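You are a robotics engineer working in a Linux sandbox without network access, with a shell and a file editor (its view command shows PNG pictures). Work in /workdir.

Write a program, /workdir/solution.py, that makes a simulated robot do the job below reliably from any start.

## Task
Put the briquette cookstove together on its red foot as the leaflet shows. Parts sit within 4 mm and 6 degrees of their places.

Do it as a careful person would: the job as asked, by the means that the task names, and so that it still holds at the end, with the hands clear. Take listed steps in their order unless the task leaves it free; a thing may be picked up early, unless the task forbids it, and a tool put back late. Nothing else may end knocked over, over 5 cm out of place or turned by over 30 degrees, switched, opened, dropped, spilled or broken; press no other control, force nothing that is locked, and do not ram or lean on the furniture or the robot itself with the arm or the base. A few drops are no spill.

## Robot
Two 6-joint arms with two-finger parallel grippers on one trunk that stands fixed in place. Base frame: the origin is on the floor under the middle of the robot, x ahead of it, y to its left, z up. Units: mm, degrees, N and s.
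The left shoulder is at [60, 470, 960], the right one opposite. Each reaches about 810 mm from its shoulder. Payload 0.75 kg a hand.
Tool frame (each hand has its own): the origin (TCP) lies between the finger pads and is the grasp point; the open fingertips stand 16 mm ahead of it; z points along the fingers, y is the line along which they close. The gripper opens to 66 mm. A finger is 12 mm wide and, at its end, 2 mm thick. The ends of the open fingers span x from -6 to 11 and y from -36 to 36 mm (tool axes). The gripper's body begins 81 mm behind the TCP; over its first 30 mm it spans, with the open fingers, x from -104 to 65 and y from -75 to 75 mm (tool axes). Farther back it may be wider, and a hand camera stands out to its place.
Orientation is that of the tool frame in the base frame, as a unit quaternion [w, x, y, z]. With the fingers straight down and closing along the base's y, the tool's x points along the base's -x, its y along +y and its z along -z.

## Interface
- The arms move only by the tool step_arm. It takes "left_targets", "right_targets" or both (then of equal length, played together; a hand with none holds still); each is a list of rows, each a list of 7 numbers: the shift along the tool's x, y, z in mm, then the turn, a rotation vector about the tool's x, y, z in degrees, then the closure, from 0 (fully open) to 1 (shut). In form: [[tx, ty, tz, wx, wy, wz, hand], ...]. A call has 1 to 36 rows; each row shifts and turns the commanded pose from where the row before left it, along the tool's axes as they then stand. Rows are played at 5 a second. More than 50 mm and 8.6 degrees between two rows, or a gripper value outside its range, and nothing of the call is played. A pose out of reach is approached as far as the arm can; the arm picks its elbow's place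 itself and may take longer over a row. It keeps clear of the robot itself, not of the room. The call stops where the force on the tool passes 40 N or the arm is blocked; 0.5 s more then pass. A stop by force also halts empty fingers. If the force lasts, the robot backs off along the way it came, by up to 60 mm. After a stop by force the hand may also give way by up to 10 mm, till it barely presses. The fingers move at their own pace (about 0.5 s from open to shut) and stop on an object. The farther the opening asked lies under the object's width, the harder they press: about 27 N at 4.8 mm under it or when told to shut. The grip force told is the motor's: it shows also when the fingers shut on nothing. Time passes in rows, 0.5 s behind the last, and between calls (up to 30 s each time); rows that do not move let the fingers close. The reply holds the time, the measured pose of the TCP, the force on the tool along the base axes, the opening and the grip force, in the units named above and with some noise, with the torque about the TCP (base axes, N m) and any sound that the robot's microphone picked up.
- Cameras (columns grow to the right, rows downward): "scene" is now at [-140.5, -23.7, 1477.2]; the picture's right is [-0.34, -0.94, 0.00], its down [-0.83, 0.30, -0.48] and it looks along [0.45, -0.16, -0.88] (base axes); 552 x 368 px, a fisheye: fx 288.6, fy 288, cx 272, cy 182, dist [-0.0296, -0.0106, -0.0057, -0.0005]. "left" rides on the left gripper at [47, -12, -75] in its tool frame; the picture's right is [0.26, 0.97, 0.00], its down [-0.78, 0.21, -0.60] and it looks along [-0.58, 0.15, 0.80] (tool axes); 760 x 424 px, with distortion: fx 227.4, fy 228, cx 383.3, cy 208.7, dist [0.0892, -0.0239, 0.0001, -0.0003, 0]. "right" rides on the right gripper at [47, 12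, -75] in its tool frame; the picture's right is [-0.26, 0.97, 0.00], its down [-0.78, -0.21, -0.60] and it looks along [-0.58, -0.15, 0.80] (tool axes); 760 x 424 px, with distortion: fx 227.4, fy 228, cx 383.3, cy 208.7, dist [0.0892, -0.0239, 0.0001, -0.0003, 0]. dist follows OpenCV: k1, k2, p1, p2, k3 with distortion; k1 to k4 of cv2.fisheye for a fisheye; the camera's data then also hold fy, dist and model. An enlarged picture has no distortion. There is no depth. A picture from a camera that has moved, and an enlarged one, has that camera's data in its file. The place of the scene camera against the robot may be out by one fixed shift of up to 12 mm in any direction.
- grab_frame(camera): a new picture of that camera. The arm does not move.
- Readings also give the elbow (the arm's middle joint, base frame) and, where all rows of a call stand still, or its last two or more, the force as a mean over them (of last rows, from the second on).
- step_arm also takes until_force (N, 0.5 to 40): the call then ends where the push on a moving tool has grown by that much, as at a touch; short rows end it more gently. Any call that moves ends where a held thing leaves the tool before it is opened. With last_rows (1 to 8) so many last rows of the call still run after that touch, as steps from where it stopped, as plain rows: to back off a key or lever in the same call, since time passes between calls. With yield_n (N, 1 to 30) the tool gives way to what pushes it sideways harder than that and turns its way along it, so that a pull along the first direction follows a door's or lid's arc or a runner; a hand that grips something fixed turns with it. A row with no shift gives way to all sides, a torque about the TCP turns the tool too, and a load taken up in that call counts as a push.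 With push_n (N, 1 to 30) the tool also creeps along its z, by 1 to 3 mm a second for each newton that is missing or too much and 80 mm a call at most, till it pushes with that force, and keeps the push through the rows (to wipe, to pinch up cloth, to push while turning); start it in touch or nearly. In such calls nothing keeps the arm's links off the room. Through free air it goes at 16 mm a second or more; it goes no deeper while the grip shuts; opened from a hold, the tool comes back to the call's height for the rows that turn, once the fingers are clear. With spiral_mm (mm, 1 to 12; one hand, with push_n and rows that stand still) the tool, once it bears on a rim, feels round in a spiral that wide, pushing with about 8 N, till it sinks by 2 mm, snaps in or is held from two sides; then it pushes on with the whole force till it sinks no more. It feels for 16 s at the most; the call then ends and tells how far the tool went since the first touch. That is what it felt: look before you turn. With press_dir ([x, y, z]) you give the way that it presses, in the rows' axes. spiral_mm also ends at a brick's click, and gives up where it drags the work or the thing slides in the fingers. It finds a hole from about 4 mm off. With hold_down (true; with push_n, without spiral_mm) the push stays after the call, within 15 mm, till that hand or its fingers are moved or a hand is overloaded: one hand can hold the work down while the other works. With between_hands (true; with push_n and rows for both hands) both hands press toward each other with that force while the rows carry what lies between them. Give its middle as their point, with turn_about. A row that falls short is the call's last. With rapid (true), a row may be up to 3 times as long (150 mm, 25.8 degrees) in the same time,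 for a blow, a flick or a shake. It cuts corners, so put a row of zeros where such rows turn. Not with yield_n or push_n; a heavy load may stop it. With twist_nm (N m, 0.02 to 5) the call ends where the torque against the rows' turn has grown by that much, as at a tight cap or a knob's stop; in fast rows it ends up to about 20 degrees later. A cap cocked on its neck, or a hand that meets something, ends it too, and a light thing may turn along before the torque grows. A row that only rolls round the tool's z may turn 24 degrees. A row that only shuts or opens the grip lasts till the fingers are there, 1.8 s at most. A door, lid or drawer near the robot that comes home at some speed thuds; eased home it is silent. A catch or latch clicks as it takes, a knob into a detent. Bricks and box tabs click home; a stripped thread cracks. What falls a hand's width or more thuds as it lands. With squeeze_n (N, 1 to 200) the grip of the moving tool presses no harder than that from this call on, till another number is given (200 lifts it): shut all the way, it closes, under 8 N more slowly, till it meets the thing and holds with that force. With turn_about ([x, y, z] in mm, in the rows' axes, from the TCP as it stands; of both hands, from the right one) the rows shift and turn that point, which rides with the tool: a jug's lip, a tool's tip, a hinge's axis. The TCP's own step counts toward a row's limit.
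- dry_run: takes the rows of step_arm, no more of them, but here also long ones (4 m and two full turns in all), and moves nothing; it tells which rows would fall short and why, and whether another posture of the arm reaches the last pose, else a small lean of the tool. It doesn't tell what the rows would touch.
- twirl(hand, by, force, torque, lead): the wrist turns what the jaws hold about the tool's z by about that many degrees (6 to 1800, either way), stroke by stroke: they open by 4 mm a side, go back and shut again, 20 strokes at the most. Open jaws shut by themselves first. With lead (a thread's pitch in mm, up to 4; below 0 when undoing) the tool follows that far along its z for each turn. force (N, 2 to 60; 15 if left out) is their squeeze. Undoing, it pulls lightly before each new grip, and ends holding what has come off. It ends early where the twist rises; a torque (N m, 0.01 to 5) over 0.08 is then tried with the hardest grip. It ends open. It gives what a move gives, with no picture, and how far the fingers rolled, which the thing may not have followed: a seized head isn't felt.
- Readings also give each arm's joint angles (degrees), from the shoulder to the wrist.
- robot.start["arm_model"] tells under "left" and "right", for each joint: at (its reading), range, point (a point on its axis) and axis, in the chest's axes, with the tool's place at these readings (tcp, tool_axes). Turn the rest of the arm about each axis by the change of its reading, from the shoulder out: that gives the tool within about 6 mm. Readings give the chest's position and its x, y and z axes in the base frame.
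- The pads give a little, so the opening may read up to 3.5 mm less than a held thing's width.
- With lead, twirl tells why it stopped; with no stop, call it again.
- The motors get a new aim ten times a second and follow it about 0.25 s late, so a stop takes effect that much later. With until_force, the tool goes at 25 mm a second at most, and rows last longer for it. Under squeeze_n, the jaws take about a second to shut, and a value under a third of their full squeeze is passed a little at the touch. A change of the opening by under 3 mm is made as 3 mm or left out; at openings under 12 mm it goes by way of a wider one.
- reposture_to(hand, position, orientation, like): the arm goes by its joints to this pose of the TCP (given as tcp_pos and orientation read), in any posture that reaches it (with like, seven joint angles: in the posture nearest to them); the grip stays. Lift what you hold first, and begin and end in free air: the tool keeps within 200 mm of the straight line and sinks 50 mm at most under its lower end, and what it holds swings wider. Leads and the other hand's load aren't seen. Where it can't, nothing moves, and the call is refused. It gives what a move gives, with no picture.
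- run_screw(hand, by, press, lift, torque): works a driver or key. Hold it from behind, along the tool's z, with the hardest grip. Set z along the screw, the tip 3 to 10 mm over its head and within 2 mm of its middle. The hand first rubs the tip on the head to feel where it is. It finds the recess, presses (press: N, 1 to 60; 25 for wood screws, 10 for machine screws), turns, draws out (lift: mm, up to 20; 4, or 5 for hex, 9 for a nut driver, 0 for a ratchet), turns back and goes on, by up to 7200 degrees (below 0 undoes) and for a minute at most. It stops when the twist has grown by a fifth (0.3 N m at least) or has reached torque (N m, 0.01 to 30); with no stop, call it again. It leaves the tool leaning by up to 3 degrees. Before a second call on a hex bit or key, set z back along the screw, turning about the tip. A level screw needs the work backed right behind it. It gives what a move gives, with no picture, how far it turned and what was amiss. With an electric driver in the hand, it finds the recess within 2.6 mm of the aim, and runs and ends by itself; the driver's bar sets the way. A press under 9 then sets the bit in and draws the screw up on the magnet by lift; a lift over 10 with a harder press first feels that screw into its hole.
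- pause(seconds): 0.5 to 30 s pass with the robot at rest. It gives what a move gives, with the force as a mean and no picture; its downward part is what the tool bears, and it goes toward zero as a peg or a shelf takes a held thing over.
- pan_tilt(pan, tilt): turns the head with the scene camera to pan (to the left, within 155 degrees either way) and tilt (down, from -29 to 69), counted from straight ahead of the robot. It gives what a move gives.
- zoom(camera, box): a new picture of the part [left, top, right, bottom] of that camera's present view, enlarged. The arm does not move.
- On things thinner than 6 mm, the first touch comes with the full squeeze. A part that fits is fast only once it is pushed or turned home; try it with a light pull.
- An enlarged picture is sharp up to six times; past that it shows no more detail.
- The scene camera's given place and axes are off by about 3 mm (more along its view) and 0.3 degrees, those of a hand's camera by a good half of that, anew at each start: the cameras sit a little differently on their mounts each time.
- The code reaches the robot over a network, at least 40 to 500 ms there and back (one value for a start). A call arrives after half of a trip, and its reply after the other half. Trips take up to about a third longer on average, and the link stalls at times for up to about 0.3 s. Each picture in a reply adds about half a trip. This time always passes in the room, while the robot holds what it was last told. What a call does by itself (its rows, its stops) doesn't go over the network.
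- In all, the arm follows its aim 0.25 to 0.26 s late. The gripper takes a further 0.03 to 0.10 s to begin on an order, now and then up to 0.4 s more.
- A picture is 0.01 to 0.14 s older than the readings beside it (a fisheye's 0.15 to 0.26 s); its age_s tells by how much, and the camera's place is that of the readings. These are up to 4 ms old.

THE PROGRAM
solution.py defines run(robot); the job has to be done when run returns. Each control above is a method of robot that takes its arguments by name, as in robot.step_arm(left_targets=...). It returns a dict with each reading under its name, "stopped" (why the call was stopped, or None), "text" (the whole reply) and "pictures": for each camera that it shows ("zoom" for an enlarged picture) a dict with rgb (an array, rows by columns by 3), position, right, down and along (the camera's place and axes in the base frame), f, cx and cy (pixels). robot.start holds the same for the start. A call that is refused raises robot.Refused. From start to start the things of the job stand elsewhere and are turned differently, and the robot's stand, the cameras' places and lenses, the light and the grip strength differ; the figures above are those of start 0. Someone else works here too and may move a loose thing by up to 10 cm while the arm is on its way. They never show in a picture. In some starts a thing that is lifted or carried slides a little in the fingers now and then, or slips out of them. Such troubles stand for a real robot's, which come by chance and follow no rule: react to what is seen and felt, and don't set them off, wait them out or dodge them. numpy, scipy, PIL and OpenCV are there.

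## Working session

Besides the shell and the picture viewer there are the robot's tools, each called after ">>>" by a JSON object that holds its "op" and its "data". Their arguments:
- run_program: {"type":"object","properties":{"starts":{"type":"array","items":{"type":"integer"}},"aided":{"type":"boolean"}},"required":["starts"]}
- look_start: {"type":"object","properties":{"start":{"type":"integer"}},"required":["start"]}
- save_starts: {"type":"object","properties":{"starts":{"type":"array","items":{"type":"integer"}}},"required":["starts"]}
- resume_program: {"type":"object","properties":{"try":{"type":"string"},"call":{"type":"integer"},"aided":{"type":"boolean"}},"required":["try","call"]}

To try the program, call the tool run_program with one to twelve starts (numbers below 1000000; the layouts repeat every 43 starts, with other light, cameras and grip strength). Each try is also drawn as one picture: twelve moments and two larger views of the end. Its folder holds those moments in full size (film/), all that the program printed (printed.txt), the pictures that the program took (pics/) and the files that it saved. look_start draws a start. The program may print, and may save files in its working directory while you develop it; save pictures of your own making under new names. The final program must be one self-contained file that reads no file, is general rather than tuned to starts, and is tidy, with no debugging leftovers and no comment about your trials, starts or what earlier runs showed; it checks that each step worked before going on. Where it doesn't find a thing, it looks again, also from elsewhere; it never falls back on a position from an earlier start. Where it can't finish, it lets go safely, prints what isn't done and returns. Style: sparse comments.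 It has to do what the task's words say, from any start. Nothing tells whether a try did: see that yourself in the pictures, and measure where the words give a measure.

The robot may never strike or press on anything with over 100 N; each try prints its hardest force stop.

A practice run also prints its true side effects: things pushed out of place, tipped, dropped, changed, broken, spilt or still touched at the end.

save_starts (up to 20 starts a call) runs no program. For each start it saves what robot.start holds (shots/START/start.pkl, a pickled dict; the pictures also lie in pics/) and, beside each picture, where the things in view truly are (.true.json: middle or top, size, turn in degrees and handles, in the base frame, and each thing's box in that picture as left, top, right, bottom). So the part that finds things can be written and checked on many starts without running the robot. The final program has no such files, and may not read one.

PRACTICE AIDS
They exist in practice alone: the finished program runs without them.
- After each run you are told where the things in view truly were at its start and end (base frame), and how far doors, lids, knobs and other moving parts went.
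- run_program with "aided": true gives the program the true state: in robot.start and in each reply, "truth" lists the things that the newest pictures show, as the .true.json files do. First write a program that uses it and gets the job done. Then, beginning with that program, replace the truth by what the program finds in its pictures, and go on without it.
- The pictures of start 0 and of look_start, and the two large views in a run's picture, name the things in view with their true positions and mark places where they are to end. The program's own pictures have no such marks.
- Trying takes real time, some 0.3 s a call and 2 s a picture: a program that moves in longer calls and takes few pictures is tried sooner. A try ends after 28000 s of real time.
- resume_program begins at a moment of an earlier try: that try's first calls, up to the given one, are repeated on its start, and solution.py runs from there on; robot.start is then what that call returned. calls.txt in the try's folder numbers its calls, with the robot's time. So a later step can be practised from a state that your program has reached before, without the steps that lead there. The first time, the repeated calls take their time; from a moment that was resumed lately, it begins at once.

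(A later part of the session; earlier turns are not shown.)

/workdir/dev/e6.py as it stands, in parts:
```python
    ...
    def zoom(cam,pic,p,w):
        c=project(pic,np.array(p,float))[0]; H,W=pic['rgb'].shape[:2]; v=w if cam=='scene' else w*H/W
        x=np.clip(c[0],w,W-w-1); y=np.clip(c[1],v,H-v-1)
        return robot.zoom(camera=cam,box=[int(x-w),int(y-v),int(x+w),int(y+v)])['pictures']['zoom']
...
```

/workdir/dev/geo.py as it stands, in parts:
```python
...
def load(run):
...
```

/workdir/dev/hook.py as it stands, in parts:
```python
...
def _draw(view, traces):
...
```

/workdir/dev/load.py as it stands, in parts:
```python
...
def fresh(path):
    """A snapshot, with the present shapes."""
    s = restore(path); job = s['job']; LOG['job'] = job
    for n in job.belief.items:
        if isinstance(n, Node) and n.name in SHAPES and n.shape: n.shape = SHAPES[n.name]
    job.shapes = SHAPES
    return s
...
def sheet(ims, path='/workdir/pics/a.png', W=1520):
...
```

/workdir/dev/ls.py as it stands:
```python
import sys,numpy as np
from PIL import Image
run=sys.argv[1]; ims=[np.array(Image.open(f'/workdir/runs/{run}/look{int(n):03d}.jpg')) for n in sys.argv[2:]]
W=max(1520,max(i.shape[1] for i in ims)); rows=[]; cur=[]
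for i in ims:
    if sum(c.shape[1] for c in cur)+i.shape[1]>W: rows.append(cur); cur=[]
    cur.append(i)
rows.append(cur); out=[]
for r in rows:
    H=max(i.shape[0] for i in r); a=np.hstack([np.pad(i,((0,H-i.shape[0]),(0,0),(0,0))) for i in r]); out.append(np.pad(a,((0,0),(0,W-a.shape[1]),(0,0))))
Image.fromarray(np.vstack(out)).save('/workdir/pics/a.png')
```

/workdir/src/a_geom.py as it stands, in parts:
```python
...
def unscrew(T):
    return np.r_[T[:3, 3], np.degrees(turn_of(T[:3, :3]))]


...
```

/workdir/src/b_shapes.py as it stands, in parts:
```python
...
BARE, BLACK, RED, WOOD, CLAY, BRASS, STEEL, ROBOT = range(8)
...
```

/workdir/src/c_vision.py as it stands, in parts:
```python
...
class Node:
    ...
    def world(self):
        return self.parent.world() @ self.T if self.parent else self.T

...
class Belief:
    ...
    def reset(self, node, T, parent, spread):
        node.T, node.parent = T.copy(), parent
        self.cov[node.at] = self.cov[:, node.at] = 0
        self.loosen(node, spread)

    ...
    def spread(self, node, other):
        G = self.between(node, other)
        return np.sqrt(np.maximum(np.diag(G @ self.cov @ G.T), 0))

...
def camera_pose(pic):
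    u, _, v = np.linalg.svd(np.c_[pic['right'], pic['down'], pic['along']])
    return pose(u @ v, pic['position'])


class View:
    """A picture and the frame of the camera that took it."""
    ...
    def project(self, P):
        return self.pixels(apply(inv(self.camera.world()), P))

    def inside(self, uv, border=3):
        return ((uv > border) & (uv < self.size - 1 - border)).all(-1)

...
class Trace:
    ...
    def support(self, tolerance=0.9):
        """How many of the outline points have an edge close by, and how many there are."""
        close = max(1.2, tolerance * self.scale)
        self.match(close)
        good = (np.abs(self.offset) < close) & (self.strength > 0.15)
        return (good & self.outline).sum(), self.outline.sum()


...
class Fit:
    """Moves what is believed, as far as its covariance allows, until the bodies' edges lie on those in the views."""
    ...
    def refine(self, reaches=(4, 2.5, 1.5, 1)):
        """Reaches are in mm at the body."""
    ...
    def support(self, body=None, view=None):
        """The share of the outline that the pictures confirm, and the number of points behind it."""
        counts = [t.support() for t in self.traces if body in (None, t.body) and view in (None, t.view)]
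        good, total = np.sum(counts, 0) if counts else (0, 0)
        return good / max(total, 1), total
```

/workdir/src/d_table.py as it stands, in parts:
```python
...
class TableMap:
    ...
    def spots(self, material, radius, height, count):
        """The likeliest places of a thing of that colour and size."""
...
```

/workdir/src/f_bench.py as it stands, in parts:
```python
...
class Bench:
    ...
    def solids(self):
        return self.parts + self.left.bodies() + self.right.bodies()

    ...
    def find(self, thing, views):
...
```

```bash
cd /workdir && sed -n '/^602 /,$p' runs/016_start7/log.txt | cut -c1-150 | grep -v "align\|down" | awk 'NR<=28'; sed -n '/^602 /,$p' runs/016_start7/log.txt | grep "down\|released\|TROUBLE\|plan" | cut -c1-90 | awk '{printf "%s; ", $0} NR%3==0 {print ""}' | head -40; python dev/ls.py 016_start7 108 109 112
```

```text
604  810    look109 rest+ring [5.0, 5.2] |r 1.00/56 d0.5,0.9|l 0.98/87 d0.4,0.8|r 0.97/73 d1.2,0.5|l 0.96/45 d1.5,0.5 all 0.98
609  815    look110 rest+ring [1.2, 1.8] |r 1.00/68 d0.3,0.5|l 0.98/111 d0.2,0.4|r 0.98/88 d1.2,0.1|l 0.98/86 d1.1,0.2 all 0.98
613  818    look111 rest+ring [1.1, 1.5] |r 1.00/68 d0.2,0.2|l 0.98/111 d0.5,0.2|r 0.96/77 d0.3,0.1|l 1.00/52 d0.2,0.1 all 0.98
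621  826    look112 rest+ring [5.0, 5.1] |r 1.00/56 d0.4,0.5|l 0.97/86 d0.2,0.4|r 0.97/70 d1.0,0.4|l 0.95/44 d1.1,0.4 all 0.98
626  830    look113 rest+ring [1.2, 1.7] |r 1.00/68 d0.3,0.4|l 0.97/110 d0.7,0.4|r 0.98/89 d0.8,0.1|l 0.98/84 d0.9,0.2 all 0.98
630  834    look114 rest+ring [1.1, 1.5] |r 1.00/68 d0.2,0.1|l 0.93/111 d0.4,0.1|r 0.99/76 d0.4,0.1|l 1.00/51 d0.2,0.1 all 0.98
637  841    look115 rest+ring [4.9, 5.1] |r 1.00/68 d0.2,0.4|l 1.00/103 d0.4,0.4|r 1.00/76 d0.2,0.1|l 0.94/50 d0.1,0.1 all 0.99
642  846    look116 rest+ring [1.2, 1.7] |r 1.00/68 d0.2,0.3|l 0.95/110 d0.2,0.3|r 0.99/89 d0.1,0.0|l 0.99/87 d0.0,0.0 all 0.98
647  850    look117 rest+ring [1.1, 1.5] |r 1.00/68 d0.1,0.1|l 0.98/111 d0.4,0.1|r 0.97/76 d0.3,0.0|l 1.00/54 d0.1,0.0 all 0.98
657  860    look118 rest+ring [4.9, 5.2] |r 1.00/57 d0.2,0.4|l 0.99/86 d0.1,0.4|r 0.93/76 d0.8,0.2|l 0.94/50 d0.9,0.2 all 0.98
659  864 TROUBLE the rest does not go into its place
672  894    look119 rest+ring [1.2, 3.5] |r 1.00/68 d0.1,0.3|l 0.95/110 d0.9,0.5|r 0.99/89 d1.0,0.3|l 0.99/79 d0.8,0.2 all 0.98
676  898    look120 rest+ring [1.1, 1.6] |r 1.00/68 d0.1,0.1|l 0.98/110 d0.4,0.1|r 0.98/86 d0.4,0.1|l 1.00/72 d0.0,0.0 all 0.98
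681  903    look121 rest+ring [1.1, 1.6] |r 1.00/68 d0.1,0.2|l 1.00/111 d0.6,0.2|r 0.99/77 d0.3,0.0|l 1.00/49 d0.2,0.0 all 1.00
691  913    look122 rest+ring [4.9, 5.2] |r 1.00/56 d0.4,0.7|l 0.99/86 d0.5,0.6|r 0.99/75 d1.1,0.4|l 0.98/43 d1.1,0.3 all 0.99
696  918    look123 rest+ring [1.3, 1.8] |r 1.00/68 d0.3,0.5|l 0.96/110 d0.4,0.4|r 0.97/91 d1.2,0.1|l 0.98/82 d1.0,0.2 all 0.98
702  923    look124 rest+ring [1.1, 1.7] |r 1.00/68 d0.2,0.2|l 0.99/111 d0.3,0.2|r 0.99/77 d0.3,0.1|l 1.00/50 d0.3,0.0 all 0.99
711  932    look125 rest+ring [4.9, 5.1] |r 0.98/56 d0.5,0.8|l 0.98/86 d0.5,0.7|r 0.97/67 d1.7,0.4|l 0.98/46 d1.6,0.4 all 0.98
717  938    look126 rest+ring [1.2, 1.9] |r 1.00/68 d0.3,0.5|l 0.95/110 d0.2,0.5|r 0.94/88 d1.6,0.1|l 0.97/86 d1.2,0.0 all 0.97
720  940    look127 rest+ring [1.1, 1.5] |r 1.00/68 d0.2,0.2|l 0.97/111 d0.4,0.2|r 0.99/80 d0.4,0.1|l 1.00/56 d0.2,0.0 all 0.99
727  947    look128 rest+ring [4.9, 5.1] |r 1.00/57 d0.3,0.5|l 0.98/86 d0.3,0.4|r 0.97/75 d1.4,0.3|l 0.96/51 d1.1,0.3 all 0.98
732  952    look129 rest+ring [1.2, 1.7] |r 1.00/68 d0.4,0.6|l 0.99/109 d0.4,0.5|r 0.98/88 d1.2,0.1|l 0.94/85 d0.9,0.1 all 0.98
737  956    look130 rest+ring [1.1, 1.6] |r 1.00/68 d0.1,0.2|l 0.95/111 d0.2,0.1|r 0.97/80 d0.3,0.1|l 1.00/54 d0.3,0.0 all 0.98
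744  963    look131 rest+ring [4.9, 5.1] |r 1.00/57 d0.4,0.7|l 0.95/86 d0.3,0.6|r 0.99/68 d1.5,0.2|l 0.98/49 d1.3,0.2 all 0.98
746  967 TROUBLE the rest does not go into its place
759  998    look132 rest+ring [1.3, 3.5] |r 1.00/68 d0.3,0.5|l 0.99/111 d1.4,0.9|r 0.97/89 d1.2,0.5|l 0.99/78 d1.0,0.1 all 0.98
763 1002    look133 rest+ring [1.1, 1.7] |r 1.00/68 d0.1,0.1|l 0.99/109 d0.3,0.1|r 0.98/88 d0.3,0.1|l 1.00/83 d0.1,0.0 all 0.99
767 1005    look134 rest+ring [1.1, 1.5] |r 1.00/68 d0.1,0.1|l 0.99/111 d0.5,0.1|r 0.99/76 d0.2,0.1|l 1.00/50 d0.2,0.0 all 0.99
602  810    down [-0.   0.5 10.7] [ 2.6  5.9 23.8]; 616  822    down [-0.2  0.5 12.3] [2.3 1.8 5.2]; 617  823    down [-0.2  0.9 11.7] [ 3.6  5.4 14.7]; 
618  824    down [-0.1  0.9 11.4] [ 4.6  7.4 18.1]; 619  826    down [-0.1  0.7 11.2] [ 5.   6.7 19.6]; 633  838    down [ 1.   1.3 13.3] [2.5 3.7 9.8]; 
634  840    down [ 1.2  1.5 13.3] [ 2.   3.3 12.2]; 635  841    down [ 1.2  1.3 13.2] [ 7.4 10.1 18. ]; 652  856    down [ 0.3  0.2 14. ] [1.5 1.7 3.5]; 
653  858    down [-0.   0.5 11.7] [ 3.5  6.6 14.3]; 654  859    down [-0.1  0.5 11.6] [ 3.9  6.4 16.1]; 655  860    down [-0.1  0.5 11.5] [-0.7  0.5 15. ]; 
659  864 TROUBLE the rest does not go into its place; 685  908    down [ 0.2  0.6 12.3] [ 4.1  6.6 11.4]; 686  910    down [-0.   0.4 12.3] [ 9.9 13.5  4. ]; 
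687  911    down [-0.6  0.  11.3] [-6.2 -6.7  5.2]; 688  912    down [-0.4  0.1 11.2] [-11.4 -11.    3.4]; 689  913    down [-0.3  0.1 11.1] [-7.7 -8.5  7.8]; 
704  926    down [-0.5 -0.4 12.2] [-1.  -1.2  1.7]; 705  928    down [-0.3  0.4 11.2] [ 2.1  2.  11.2]; 706  929    down [-0.1  0.7 11. ] [ 3.2  5.4 17.3]; 
707  930    down [ 0.   0.6 10.9] [ 2.6  4.4 18.3]; 708  931    down [-0.   0.7 10.8] [ 3.1  5.8 20.1]; 709  932    down [ 0.2  0.7 10.8] [ 2.   3.8 22.2]; 
722  943    down [ 0.3 -0.2 14.6] [ 8.3 11.   2.9]; 723  944    down [-0.2  0.  12.2] [-1.9 -0.9 -0.1]; 724  946    down [ 0.   0.7 11.9] [ 0.   0.9 13.2]; 
725  947    down [ 0.1  0.9 11.7] [-0.8 -0.7 13.6]; 739  960    down [-0.2 -0.1 14.9] [ 7.6 10.   3.9]; 740  961    down [-0.3  0.1 11.6] [ 7.8 10.9  8.4]; 
741  962    down [-0.4  0.4 11.4] [ 0.5  1.7 12.2]; 742  963    down [-0.3  0.7 11.1] [ 3.8  5.3 17.8]; 746  967 TROUBLE the rest does not go into its place; 
771 1011    down [-0.   1.  14.4] [10.4 13.8  2.3]; 772 1012    down [ 0.1  0.1 12.4] [ 8.2 11.4  3.1]; 773 1013    down [-0.   0.6 11.9] [ 7.1  9.9 10.8]; 
774 1014    down [-0.6  0.3 11.3] [-6.8 -7.4  4.7]; 788 1027    down [-0.7  0.1 11.6] [5.5 7.5 7.2]; 789 1028    down [-0.9  0.6 11.3] [ 4.1  7.6 17.3]; 
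790 1029    down [-0.5  0.7 11.2] [ 3.4  5.1 17.5]; 804 1042    down [-0.2 -0.6 14.7] [2.6 2.9 3.7]; 805 1043    down [-1.1  0.3 11.7] [-3.6 -1.8  2.2]; 
806 1044    down [-0.5  0.7 11.3] [ 4.5  7.2 16.6]; 807 1045    down [-0.3  0.   6.3] [0.6 2.7 4.6]; 808 1046    down [-0.2 -0.2  2.7] [0.3 1.3 5.3]; 
809 1047    down [ 0.3 -0.4  0.4] [-0.2  2.6 11.4]; 816 1053 released rest [-0.5 -1.6  0.3 -2.5  0.5 -0.8] 0.97; 822 1069 released ring [ 1.   0.1  0.4  0.  -0.   3.5] 0.96; 
822 1069 TROUBLE the ring does not sit right; 831 1083 plan right ring 2.44 width 44 low 18 tilt 18.0; 850 1126    down [-0.2  0.8  6.4] [-4.7 -6.  -0.5]; 
851 1128    down [-1.   0.   2.4] [-5.9 -4.7 -1.1]; 852 1129    down [-0.4  0.4  2.1] [-5.9 -3.4  5.3]; 853 1130    down [0.8 0.9 1.7] [-4.9 -1.5  9.6]; 
860 1134 plan right ring 1.75 width 44 low 18 tilt 18.0; 892 1186    down [-0.1  1.8  8.7] [ 0.9  1.  -1.3]; 893 1187    down [0.4 1.1 7.2] [2.7 3.3 1.4]; 
894 1188    down [ 0.  -0.8  2.1] [ 1.3  3.  -0.2]; 895 1190    down [0.2 0.8 0.3] [2.4 2.1 6.9]; 902 1195 released ring [ 0.2 -0.1 -0.4 -0.3  0.2 -0.3] 0.9; 
909 1220 released ring [ 0.2  0.6  0.7  0.2 -0.2 -0.1] 0.95; 911 1220 released rest [ 0.2 -0.8  0.1 -0.2  0.  -0.1] 0.93; 913 1220 released rest [ 0.1  0.1 -1.4 -5.6  0.5 -0.2] 0.84; 
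913 1220 TROUBLE the rest does not sit right; 921 1231 plan left rest 0.81 width 6 low 24 tilt 18.0; 945 1265    down [-0.3 -0.5 13.9] [  6.7 -12.    1.1]; 
946 1266    down [-0.5  0.8 10.5] [ 5.6 -9.7  1.2]; 947 1267    down [-0.4  0.2  5.4] [ 1.6 -2.4  3.6]; 948 1268    down [-0.2 -0.2  1.5] [ 0.9 -1.6  3.1]; 
949 1270    down [ 0.  -0.7  0.1] [ 2.4 -2.7  9.6]; 956 1276 released rest [-0.4  1.3  0.1  2.2  0.4  0.8] 0.96; 962 1293 released ring [ 1.4  0.3  0.4  0.2 -0.3  0.3] 0.94; 
964 1293 released rest [ 0.1 -0.6  0.1 -0.4  0.  -0.1] 0.92; 966 1293 released rest [ 0.3 -0.1 -1.5 -5.5  0.9  1. ] 0.85; 966 1293 TROUBLE the rest does not sit right; 
974 1304 plan left rest 0.83 width 6 low 24 tilt 18.0; 1000 1340    down [-1.4  0.1 11.4] [-1.7  0.8  1.5]; 1001 1341    down [-0.1 -0.2  9.4] [ 1.6 -1.3  2.9]; 
1002 1342    down [-0.1  0.   4.1] [ 1.1 -2.1  3.5]; 1003 1343    down [-0.3 -0.   1.2] [-1.   0.5  1.9]; 1004 1344    down [ 0.6 -0.5 -0.9] [ 0.9 -2.4 11.4]; 
1011 1351 released rest [-0.4  0.2  0.1  0.2  0.3  0.6] 0.95; 1016 1362 released ring [1.  0.1 0.2 0.  0.1 0.1] 0.95; 1018 1362 released rest [ 0.1 -0.4  0.  -0.5 -0.1  0. ] 0.89; 
1020 1362 released rest [-0.2 -0.   0.2 -0.1  0.1  0.3] 0.95; 1022 1362 released rest [ 0.7  0.   0.3 -0.1 -0.6 -0.3] 0.93; 
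```

View /workdir/pics/a.png

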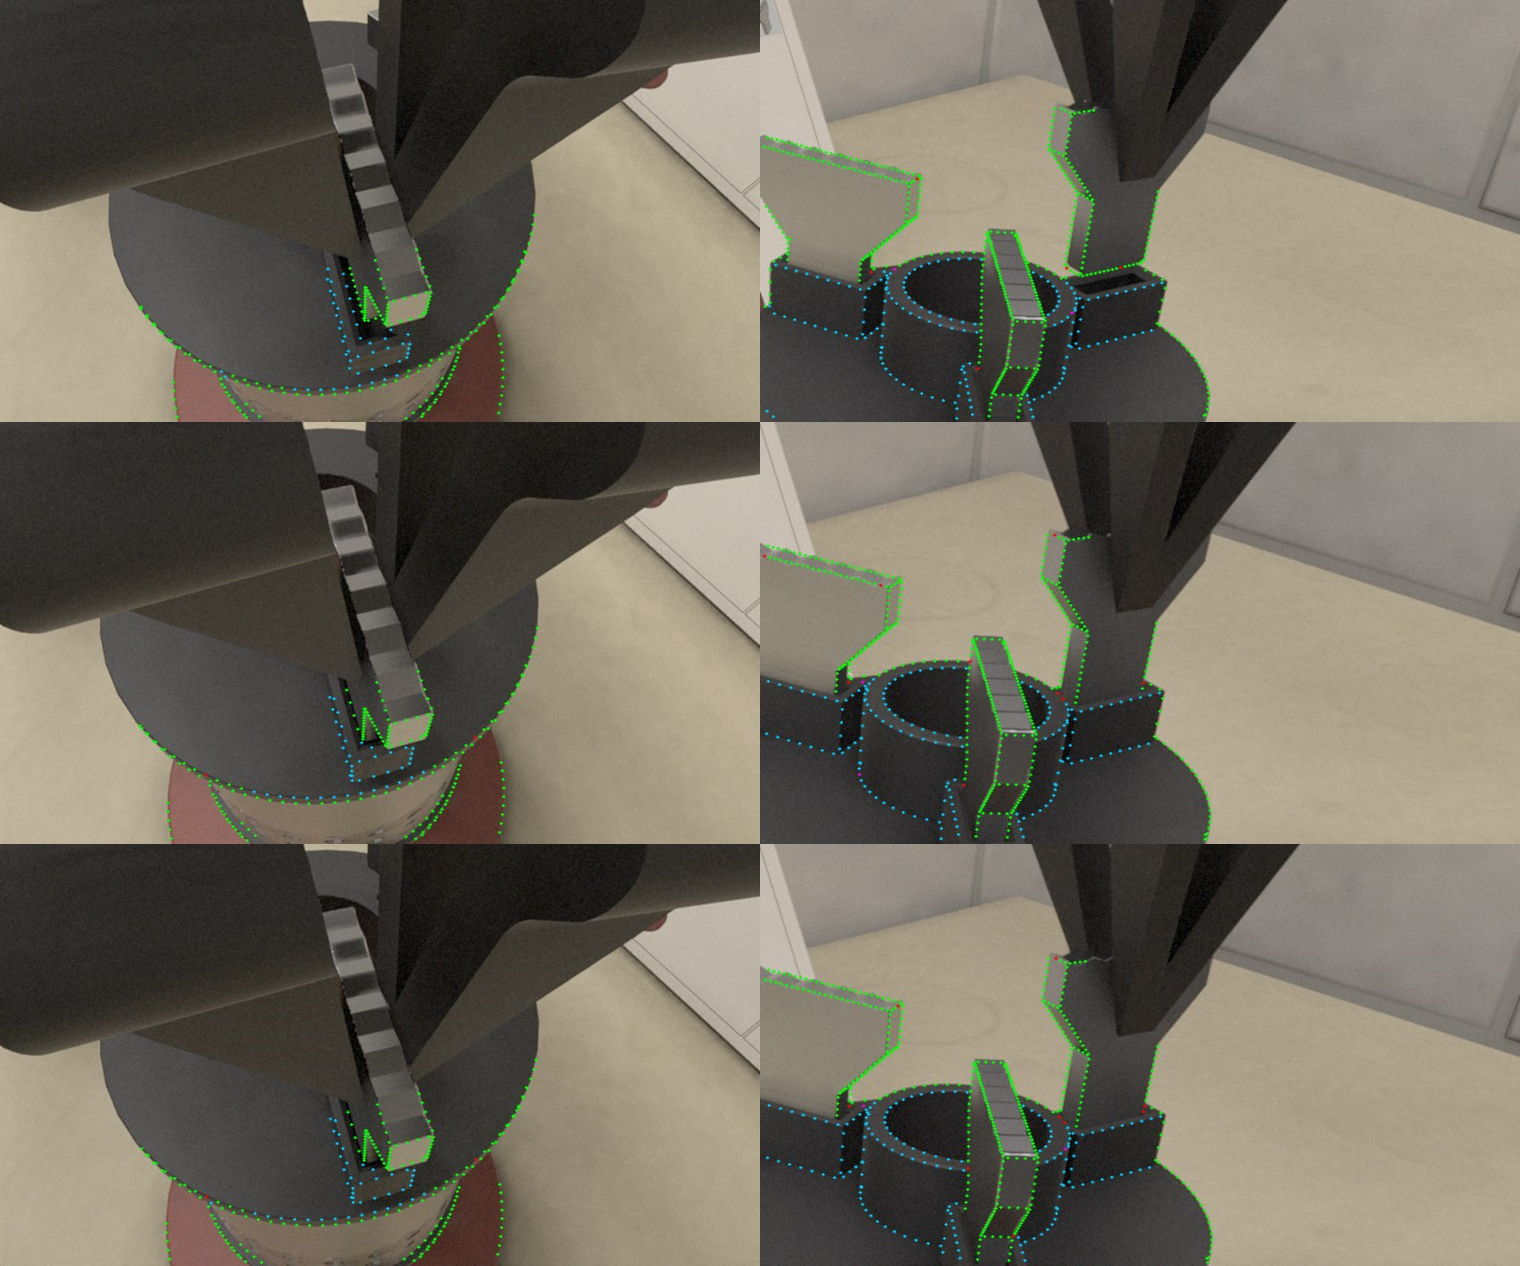

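```bash
cd /workdir && grep -B3 "^913.*released\|^1020.*released" runs/016_start7/log.txt | cut -c1-140; n=$(grep -B1 "^913.*released" runs/016_start7/log.txt | grep -o "look[0-9]*" | tr -d 'look');  m=$(grep -B1 "^1020.*released" runs/016_start7/log.txt | grep -o "look[0-9]*" | tr -d 'look'); python dev/ls.py 016_start7 $((10#$n)) $((10#$m))
```

```text
911 1220 released rest [ 0.2 -0.8  0.1 -0.2  0.  -0.1] 0.93
913 1220    look167 rest [7.7, 4.7] |l 0.00/0 d1.4,5.7|r 0.78/86 d1.4,5.7 all 0.90
913 1220    look168 rest [7.7, 4.7] |l 0.00/0 d1.5,5.4|r 0.78/87 d1.5,5.4 all 0.91
913 1220 released rest [ 0.1  0.1 -1.4 -5.6  0.5 -0.2] 0.84
--
1018 1362 released rest [ 0.1 -0.4  0.  -0.5 -0.1  0. ] 0.89
1020 1362    look199 rest [4.7, 4.8] |l 1.00/128 d0.3,0.2|r 0.93/91 d0.5,0.1 all 0.93
1020 1362    look200 rest [4.7, 4.8] |l 1.00/128 d0.2,0.3|r 0.92/91 d0.2,0.2 all 0.93
1020 1362 released rest [-0.2 -0.   0.2 -0.1  0.1  0.3] 0.95
```

View /workdir/pics/a.png

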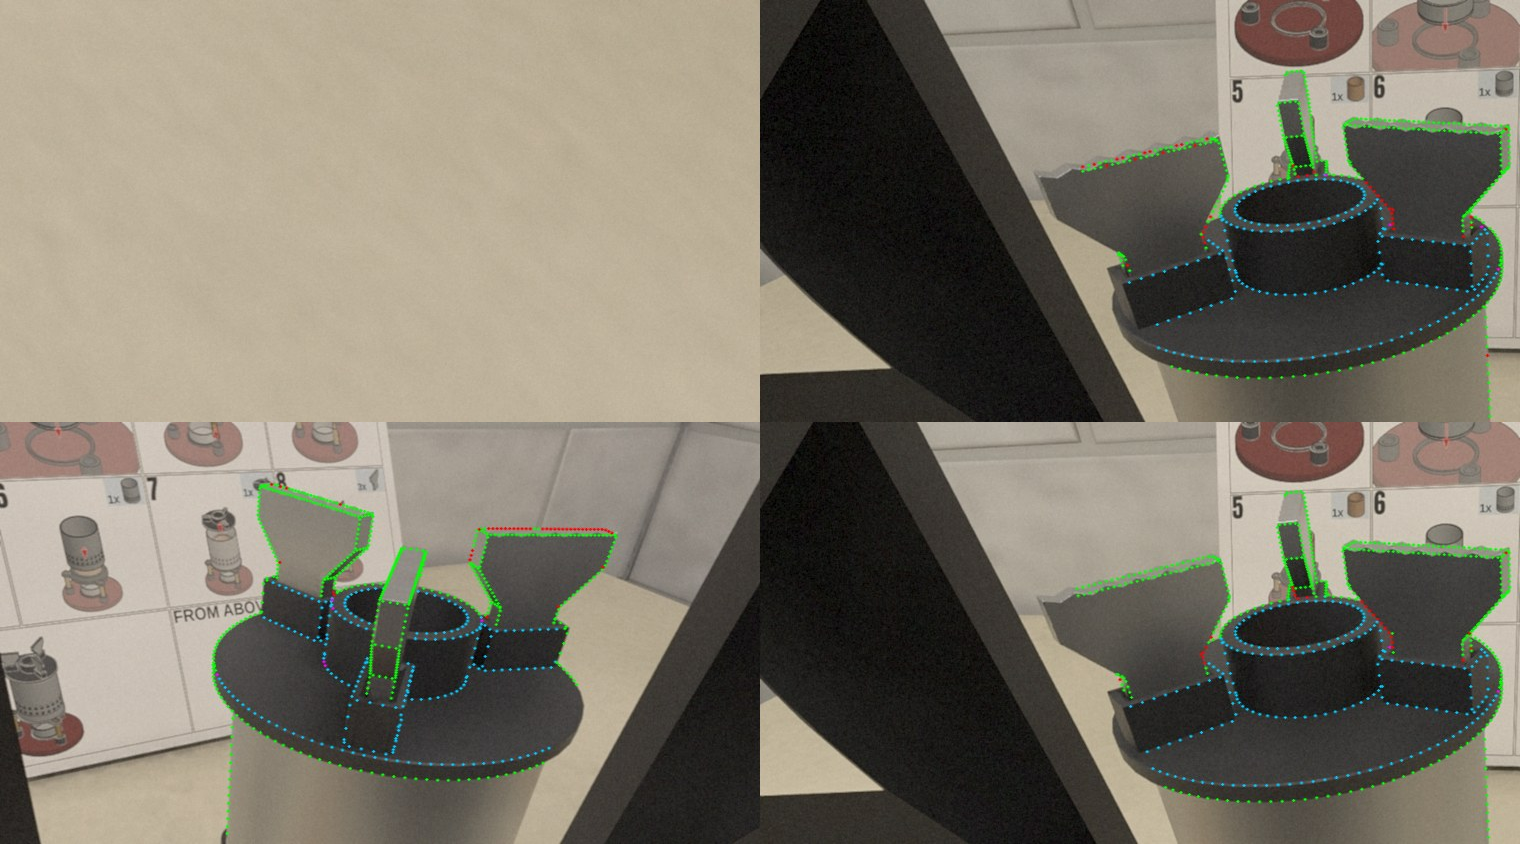

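```bash
cd /workdir && cat > dev/rv.py <<'EOF'
exec(open('/workdir/dev/load.py').read())
ims = []
for arg in sys.argv[1:]:
    run, call, name = arg.split(':'); call = int(call)
    job = fresh('/workdir/runs/%s/snap%04d_trouble.pkl' % (run, call))['job']
    t = float([l for l in open('/workdir/runs/%s/calls.txt' % run) if l.split()[0] == str(call)][0].split()[1])
    files = sorted(glob.glob('/workdir/runs/%s/pics/*zoom.json' % run), key=lambda f: int(os.path.basename(f).split('_')[0]))
    if not ims: print({k: v for k, v in json.load(open(files[0])).items()})
    n = 0; idx = {}
    for l in open('/workdir/runs/%s/calls.txt' % run):
        w = l.split()
        if w[-1] == 'zoom': idx[int(w[0])] = files[n]; n += 1
    views = [View(dict(json.load(open(idx[c])), rgb=np.array(Image.open(idx[c][:-4] + 'png').convert('RGB'))), job.scene) for c in (call - 2, call - 1, call)]
    fit = Fit(job.belief, views, job.parts, job.solids()).refine((1.5,))
    thing = job.things[name]
    print(arg, [(p.name, round(fit.support(p)[0], 2), fit.support(p)[1]) for p in job.parts if p.parent is None], job.belief.spread(thing, job.scene))
    for v in views:
        uv = v.project(thing.world()[:3, 3])
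        if v.inside(uv):
            im = np.pad(_draw(v, fit.traces), ((60, 60), (60, 60), (0, 0))); x, y = uv.astype(int)
            ims.append(cv2.resize(im[y:y + 120, x:x + 120], None, fx=3, fy=3, interpolation=cv2.INTER_CUBIC))
sheet(ims)
EOF
python dev/rv.py 016_start7:66:ring 016_start7:205:ring 016_start7:301:ring 016_start0:211:ring 016_start0:316:ring 016_start5:299:ring 016_start14:411:ring 016_start7:530:holder
```

```text
{'position': [-120.2, -0.0, 1495.9], 'right': [-0.0006, -1.0, 0.0], 'down': [-0.7434, 0.0004, -0.6689], 'along': [0.6689, -0.0004, -0.7434], 'f': 790.4, 'cx': 626.1, 'cy': 243.0, 'age_s': 0.156}
016_start7:66:ring [('foot', np.float64(0.9), np.int64(277)), ('grate', np.float64(1.0), np.int64(121)), ('ring', np.float64(0.2), np.int64(25)), ('block', np.float64(0.97), np.int64(260)), ('holder', np.float64(0.99), np.int64(102)), ('liner', 0.0, 0), ('jacket', np.float64(0.77), np.int64(95))] [0.7 0.5 0.6 0.1 0.1 0.4]
016_start7:205:ring [('foot', np.float64(0.89), np.int64(320)), ('grate', np.float64(0.99), np.int64(300)), ('ring', np.float64(0.45), np.int64(38)), ('block', np.float64(0.93), np.int64(244)), ('holder', np.float64(1.0), np.int64(82)), ('liner', 0.0, 0), ('jacket', np.float64(0.68), np.int64(44))] [1.  0.9 0.6 0.1 0.1 0.6]
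016_start7:301:ring [('foot', np.float64(0.94), np.int64(255)), ('ring', np.float64(0.31), np.int64(29)), ('block', np.float64(0.93), np.int64(239)), ('holder', np.float64(1.0), np.int64(75)), ('liner', 0.0, 0), ('jacket', np.float64(0.94), np.int64(18))] [1.1 1.  0.6 0.1 0.1 0.7]
016_start0:211:ring [('grate', 0.0, 0), ('ring', np.float64(0.33), np.int64(43)), ('block', np.float64(0.99), np.int64(134)), ('holder', np.float64(1.0), np.int64(170)), ('liner', np.float64(1.0), np.int64(6)), ('jacket', np.float64(0.78), np.int64(328)), ('foot', np.float64(0.97), np.int64(277))] [0.8 0.8 0.4 0.1 0.1 0.6]
016_start0:316:ring [('grate', 0.0, 0), ('ring', np.float64(0.37), np.int64(41)), ('block', np.float64(0.99), np.int64(150)), ('holder', np.float64(0.99), np.int64(169)), ('liner', 0.0, 0), ('jacket', np.float64(0.6), np.int64(156)), ('foot', np.float64(0.94), np.int64(281))] [1.  1.  0.4 0.1 0.1 0.7]
016_start5:299:ring [('foot', np.float64(0.95), np.int64(298)), ('grate', np.float64(1.0), np.int64(124)), ('ring', np.float64(0.37), np.int64(41)), ('block', np.float64(1.0), np.int64(249)), ('holder', np.float64(1.0), np.int64(138)), ('liner', 0.0, 0), ('jacket', np.float64(0.75), np.int64(206))] [1.2 1.3 0.5 0.1 0.1 0.8]
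016_start14:411:ring [('foot', np.float64(0.94), np.int64(274)), ('ring', np.float64(0.12), np.int64(24)), ('block', np.float64(0.99), np.int64(181)), ('holder', np.float64(0.98), np.int64(142))] [0.9 0.9 0.6 0.1 0.1 0.6]
016_start7:530:holder [('foot', np.float64(0.96), np.int64(250)), ('block', np.float64(0.96), np.int64(239)), ('holder', np.float64(0.33), np.int64(109))] [1.  0.9 0.5 0.1 0.1 0.3]
```

View /workdir/pics/a.png

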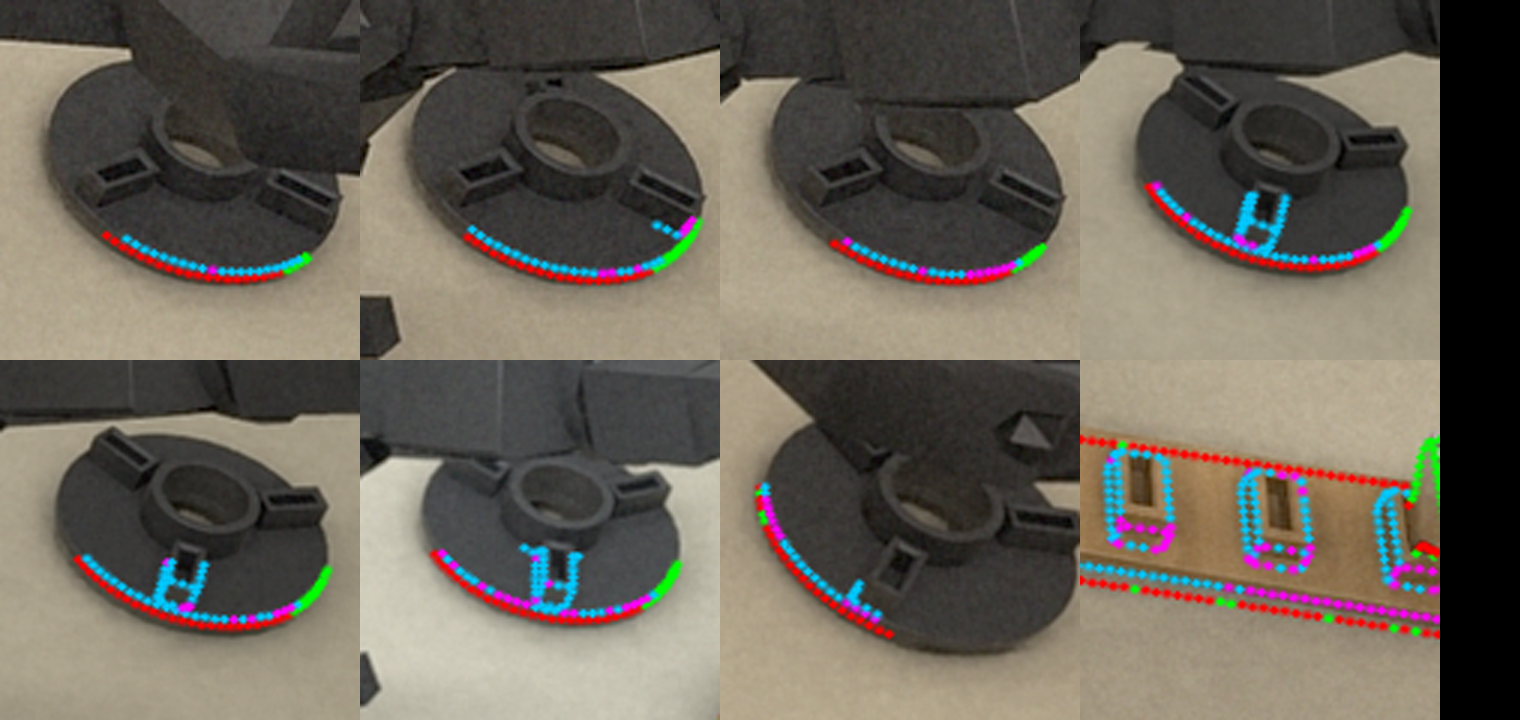

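```bash
cd /workdir && grep -B4 -A3 "TROUBLE the foot is not seen" runs/016_start0/log.txt runs/016_start11/log.txt -h | cut -c1-160; grep -B5 -A4 "no clear way" runs/016_start16/log.txt | cut -c1-160; cat > dev/fd.py <<'EOF'
exec(open('/workdir/dev/load.py').read())
run = '016_start6'
job = fresh('/workdir/runs/%s/snap0021_trouble.pkl' % run)['job']
print(job.map.spots(RED, 78, 12, 4), job.map.edge)
print(open('/workdir/runs/%s/calls.txt' % run).read().split('\n')[:28])
files = sorted(glob.glob('/workdir/runs/%s/pics/*zoom.png' % run))
files = [f for f in files if int(os.path.basename(f).split('_')[0]) < 32 and len(os.path.basename(f)) == 12]
print([os.path.basename(f) for f in files])
sheet([cv2.resize(np.array(Image.open(f).convert('RGB')), (250, 250), interpolation=cv2.INTER_AREA) for f in files])
EOF
python dev/fd.py
```

```text
 44   66    look005 cup [6.7] |r 0.88/289 d1.0,0.5 all 0.89
 47   66 tow 1.39 left [-30.1  52.1   0. ] tilt 27.0
 49   74    look006 foot [35.7] |l 0.04/198 d12.2,8.6 all 0.29
 49   74    look007 foot [36.7] |l 0.07/199 d11.7,8.9 all 0.30
 49   74 TROUBLE the foot is not seen where it should be
 57   85 site [425. -20.] from [528.2  53.9] edge 340.0
 60   85 tow -0.58 left [-30.1 -52.1   0. ] tilt 27.0
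 62   96    look008 foot [33.2] |l 1.00/130 d23.8,3.0 all 0.89
--
 42   55    look005 cup [6.6] |r 0.97/301 d1.6,0.1 all 0.97
 45   55 tow -0.41 right [-30.1  52.1   0. ] tilt 18.0
 47   60    look006 foot [6.7] |r 0.15/212 d5.3,0.5 all 0.49
 47   60    look007 foot [10.7] |r 0.15/212 d5.1,0.6 all 0.49
 47   60 TROUBLE the foot is not seen where it should be
 53   66 site [426.8 -22.8] from [426.8 -22.8] edge 268.0
 56   66 plan right cup 2.43 width 58 low 7 tilt 9.0
 58   74    look008 cup [6.8] |r 1.00/307 d2.0,0.4 all 1.00
422  490    look090 ring [6.2] |r 0.95/102 d0.4,0.3 all 0.95
426  493    look091 ring [1.6] |r 1.00/103 d0.3,0.1 all 1.00
429  496 at grip [ 0.6 -0.5  0.9]
433  501    look092 ring [7.6] |r 1.00/108 d1.2,0.6 all 1.00
433  501 held [ 0.3 -0.4  0.5  0.  -0.1 -0.1] 43.5
434  503 TROUBLE no clear way for the right hand
446  530    look093 ring+jacket [1.4, 3.9] |r 0.96/109 d0.1,0.1|l 0.96/108 d1.7,0.4|r 1.00/18 d1.1,0.1|l 0.88/212 d0.9,0.4 all 0.93
446  530 align [-5.8  6.2 44.2]
451  534    look094 ring+jacket [1.3, 2.1] |r 0.93/109 d0.0,0.1|l 0.91/127 d0.6,0.1|r 1.00/20 d0.4,0.1|l 0.94/143 d0.3,0.1 all 0.93
451  534 align [-1.1 -0.3 21.5]
[array([ 516., -120.]), array([ 364., -572.]), array([328., 668.]), array([544., 100.])] 260.0
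['1 4.0 s step_arm', '2 8.8 s step_arm', '3 10.3 s pan_tilt', '4 11.6 s pause', '5 11.9 s grab_frame', '6 12.4 s grab_frame', '7 12.9 s zoom', '8 13.4 s zoom', '9 13.9 s zoom', '10 14.8 s zoom', '11 15.5 s zoom', '12 16.1 s zoom', '13 17.1 s zoom', '14 17.8 s zoom', '15 18.5 s zoom', '16 19.6 s zoom', '17 22.0 s zoom', '18 23.3 s zoom', '19 23.9 s zoom', '20 24.7 s zoom', '21 25.3 s zoom', '22 25.9 s grab_frame', '23 26.4 s zoom', '24 26.9 s zoom', '25 27.5 s zoom', '26 28.3 s zoom', '27 29.3 s zoom', '28 35.9 s step_arm']
['008_zoom.png', '009_zoom.png', '010_zoom.png', '011_zoom.png', '012_zoom.png', '013_zoom.png', '014_zoom.png', '015_zoom.png', '017_zoom.png', '018_zoom.png', '019_zoom.png', '020_zoom.png', '022_zoom.png', '023_zoom.png', '024_zoom.png', '026_zoom.png', '027_zoom.png', '028_zoom.png', '029_zoom.png', '030_zoom.png']
```

```bash
cd /workdir && cat > dev/fd.py <<'EOF'
exec(open('/workdir/dev/load.py').read())
run = '016_start6'
job = fresh('/workdir/runs/%s/snap0021_trouble.pkl' % run)['job']
job.parts = []
def V(n):
    f = '/workdir/runs/%s/pics/%03d_zoom' % (run, n)
    return View(dict(json.load(open(f + '.json')), rgb=np.array(Image.open(f + '.png').convert('RGB'))), job.scene)
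views = [V(8), V(9), V(10)]; more = iter([V(11), V(12), V(13)])
job.belief.reset(job.scene, camera_pose(job.lenses['scene']), None, (6, 6, 6, .3, .3, .3))
job.snap = lambda *a: next(more)
ims = []
_ref = Fit.refine
def ref(s, *a):
    _ref(s, *a); print(a, unscrew(job.foot.T), s.support()); ims.append(_draw(s.views[0], s.traces)); return s
Fit.refine = ref
print(job.find(job.foot, views))
sheet([cv2.resize(i, (500, 500), interpolation=cv2.INTER_AREA) for i in ims[-6:]])
EOF
python dev/fd.py
```

```text
((5, 2.5, 1.5),) [ 519.8 -126.7  740.     0.     0.    -2.9] (np.float64(0.6845425867507886), np.int64(317))
((5, 2.5, 1.5),) [ 519.8 -126.8  740.     0.     0.    37.6] (np.float64(0.6913183279742765), np.int64(311))
((5, 2.5, 1.5),) [ 519.5 -126.3  740.     0.     0.    53.1] (np.float64(0.9228295819935691), np.int64(311))
((5, 2.5, 1.5),) [ 519.8 -126.8  740.     0.     0.    91.4] (np.float64(0.6805111821086262), np.int64(313))
((4, 2),) [ 518.8 -126.4  740.     0.     0.    53. ] (np.float64(0.2951388888888889), np.int64(288))
() [ 518.1 -126.4  740.     0.     0.    52.9] (np.float64(0.29411764705882354), np.int64(289))
((4, 2),) [ 520.1 -127.1  740.     0.     0.    38.9] (np.float64(0.18088737201365188), np.int64(293))
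() [ 519.4 -127.   740.     0.     0.    53. ] (np.float64(0.29411764705882354), np.int64(289))
((4, 2),) [ 519.6 -127.   740.     0.     0.    -2.5] (np.float64(0.11683848797250859), np.int64(291))
() [ 519.1 -126.9  740.     0.     0.    53. ] (np.float64(0.28027681660899656), np.int64(289))
False
```

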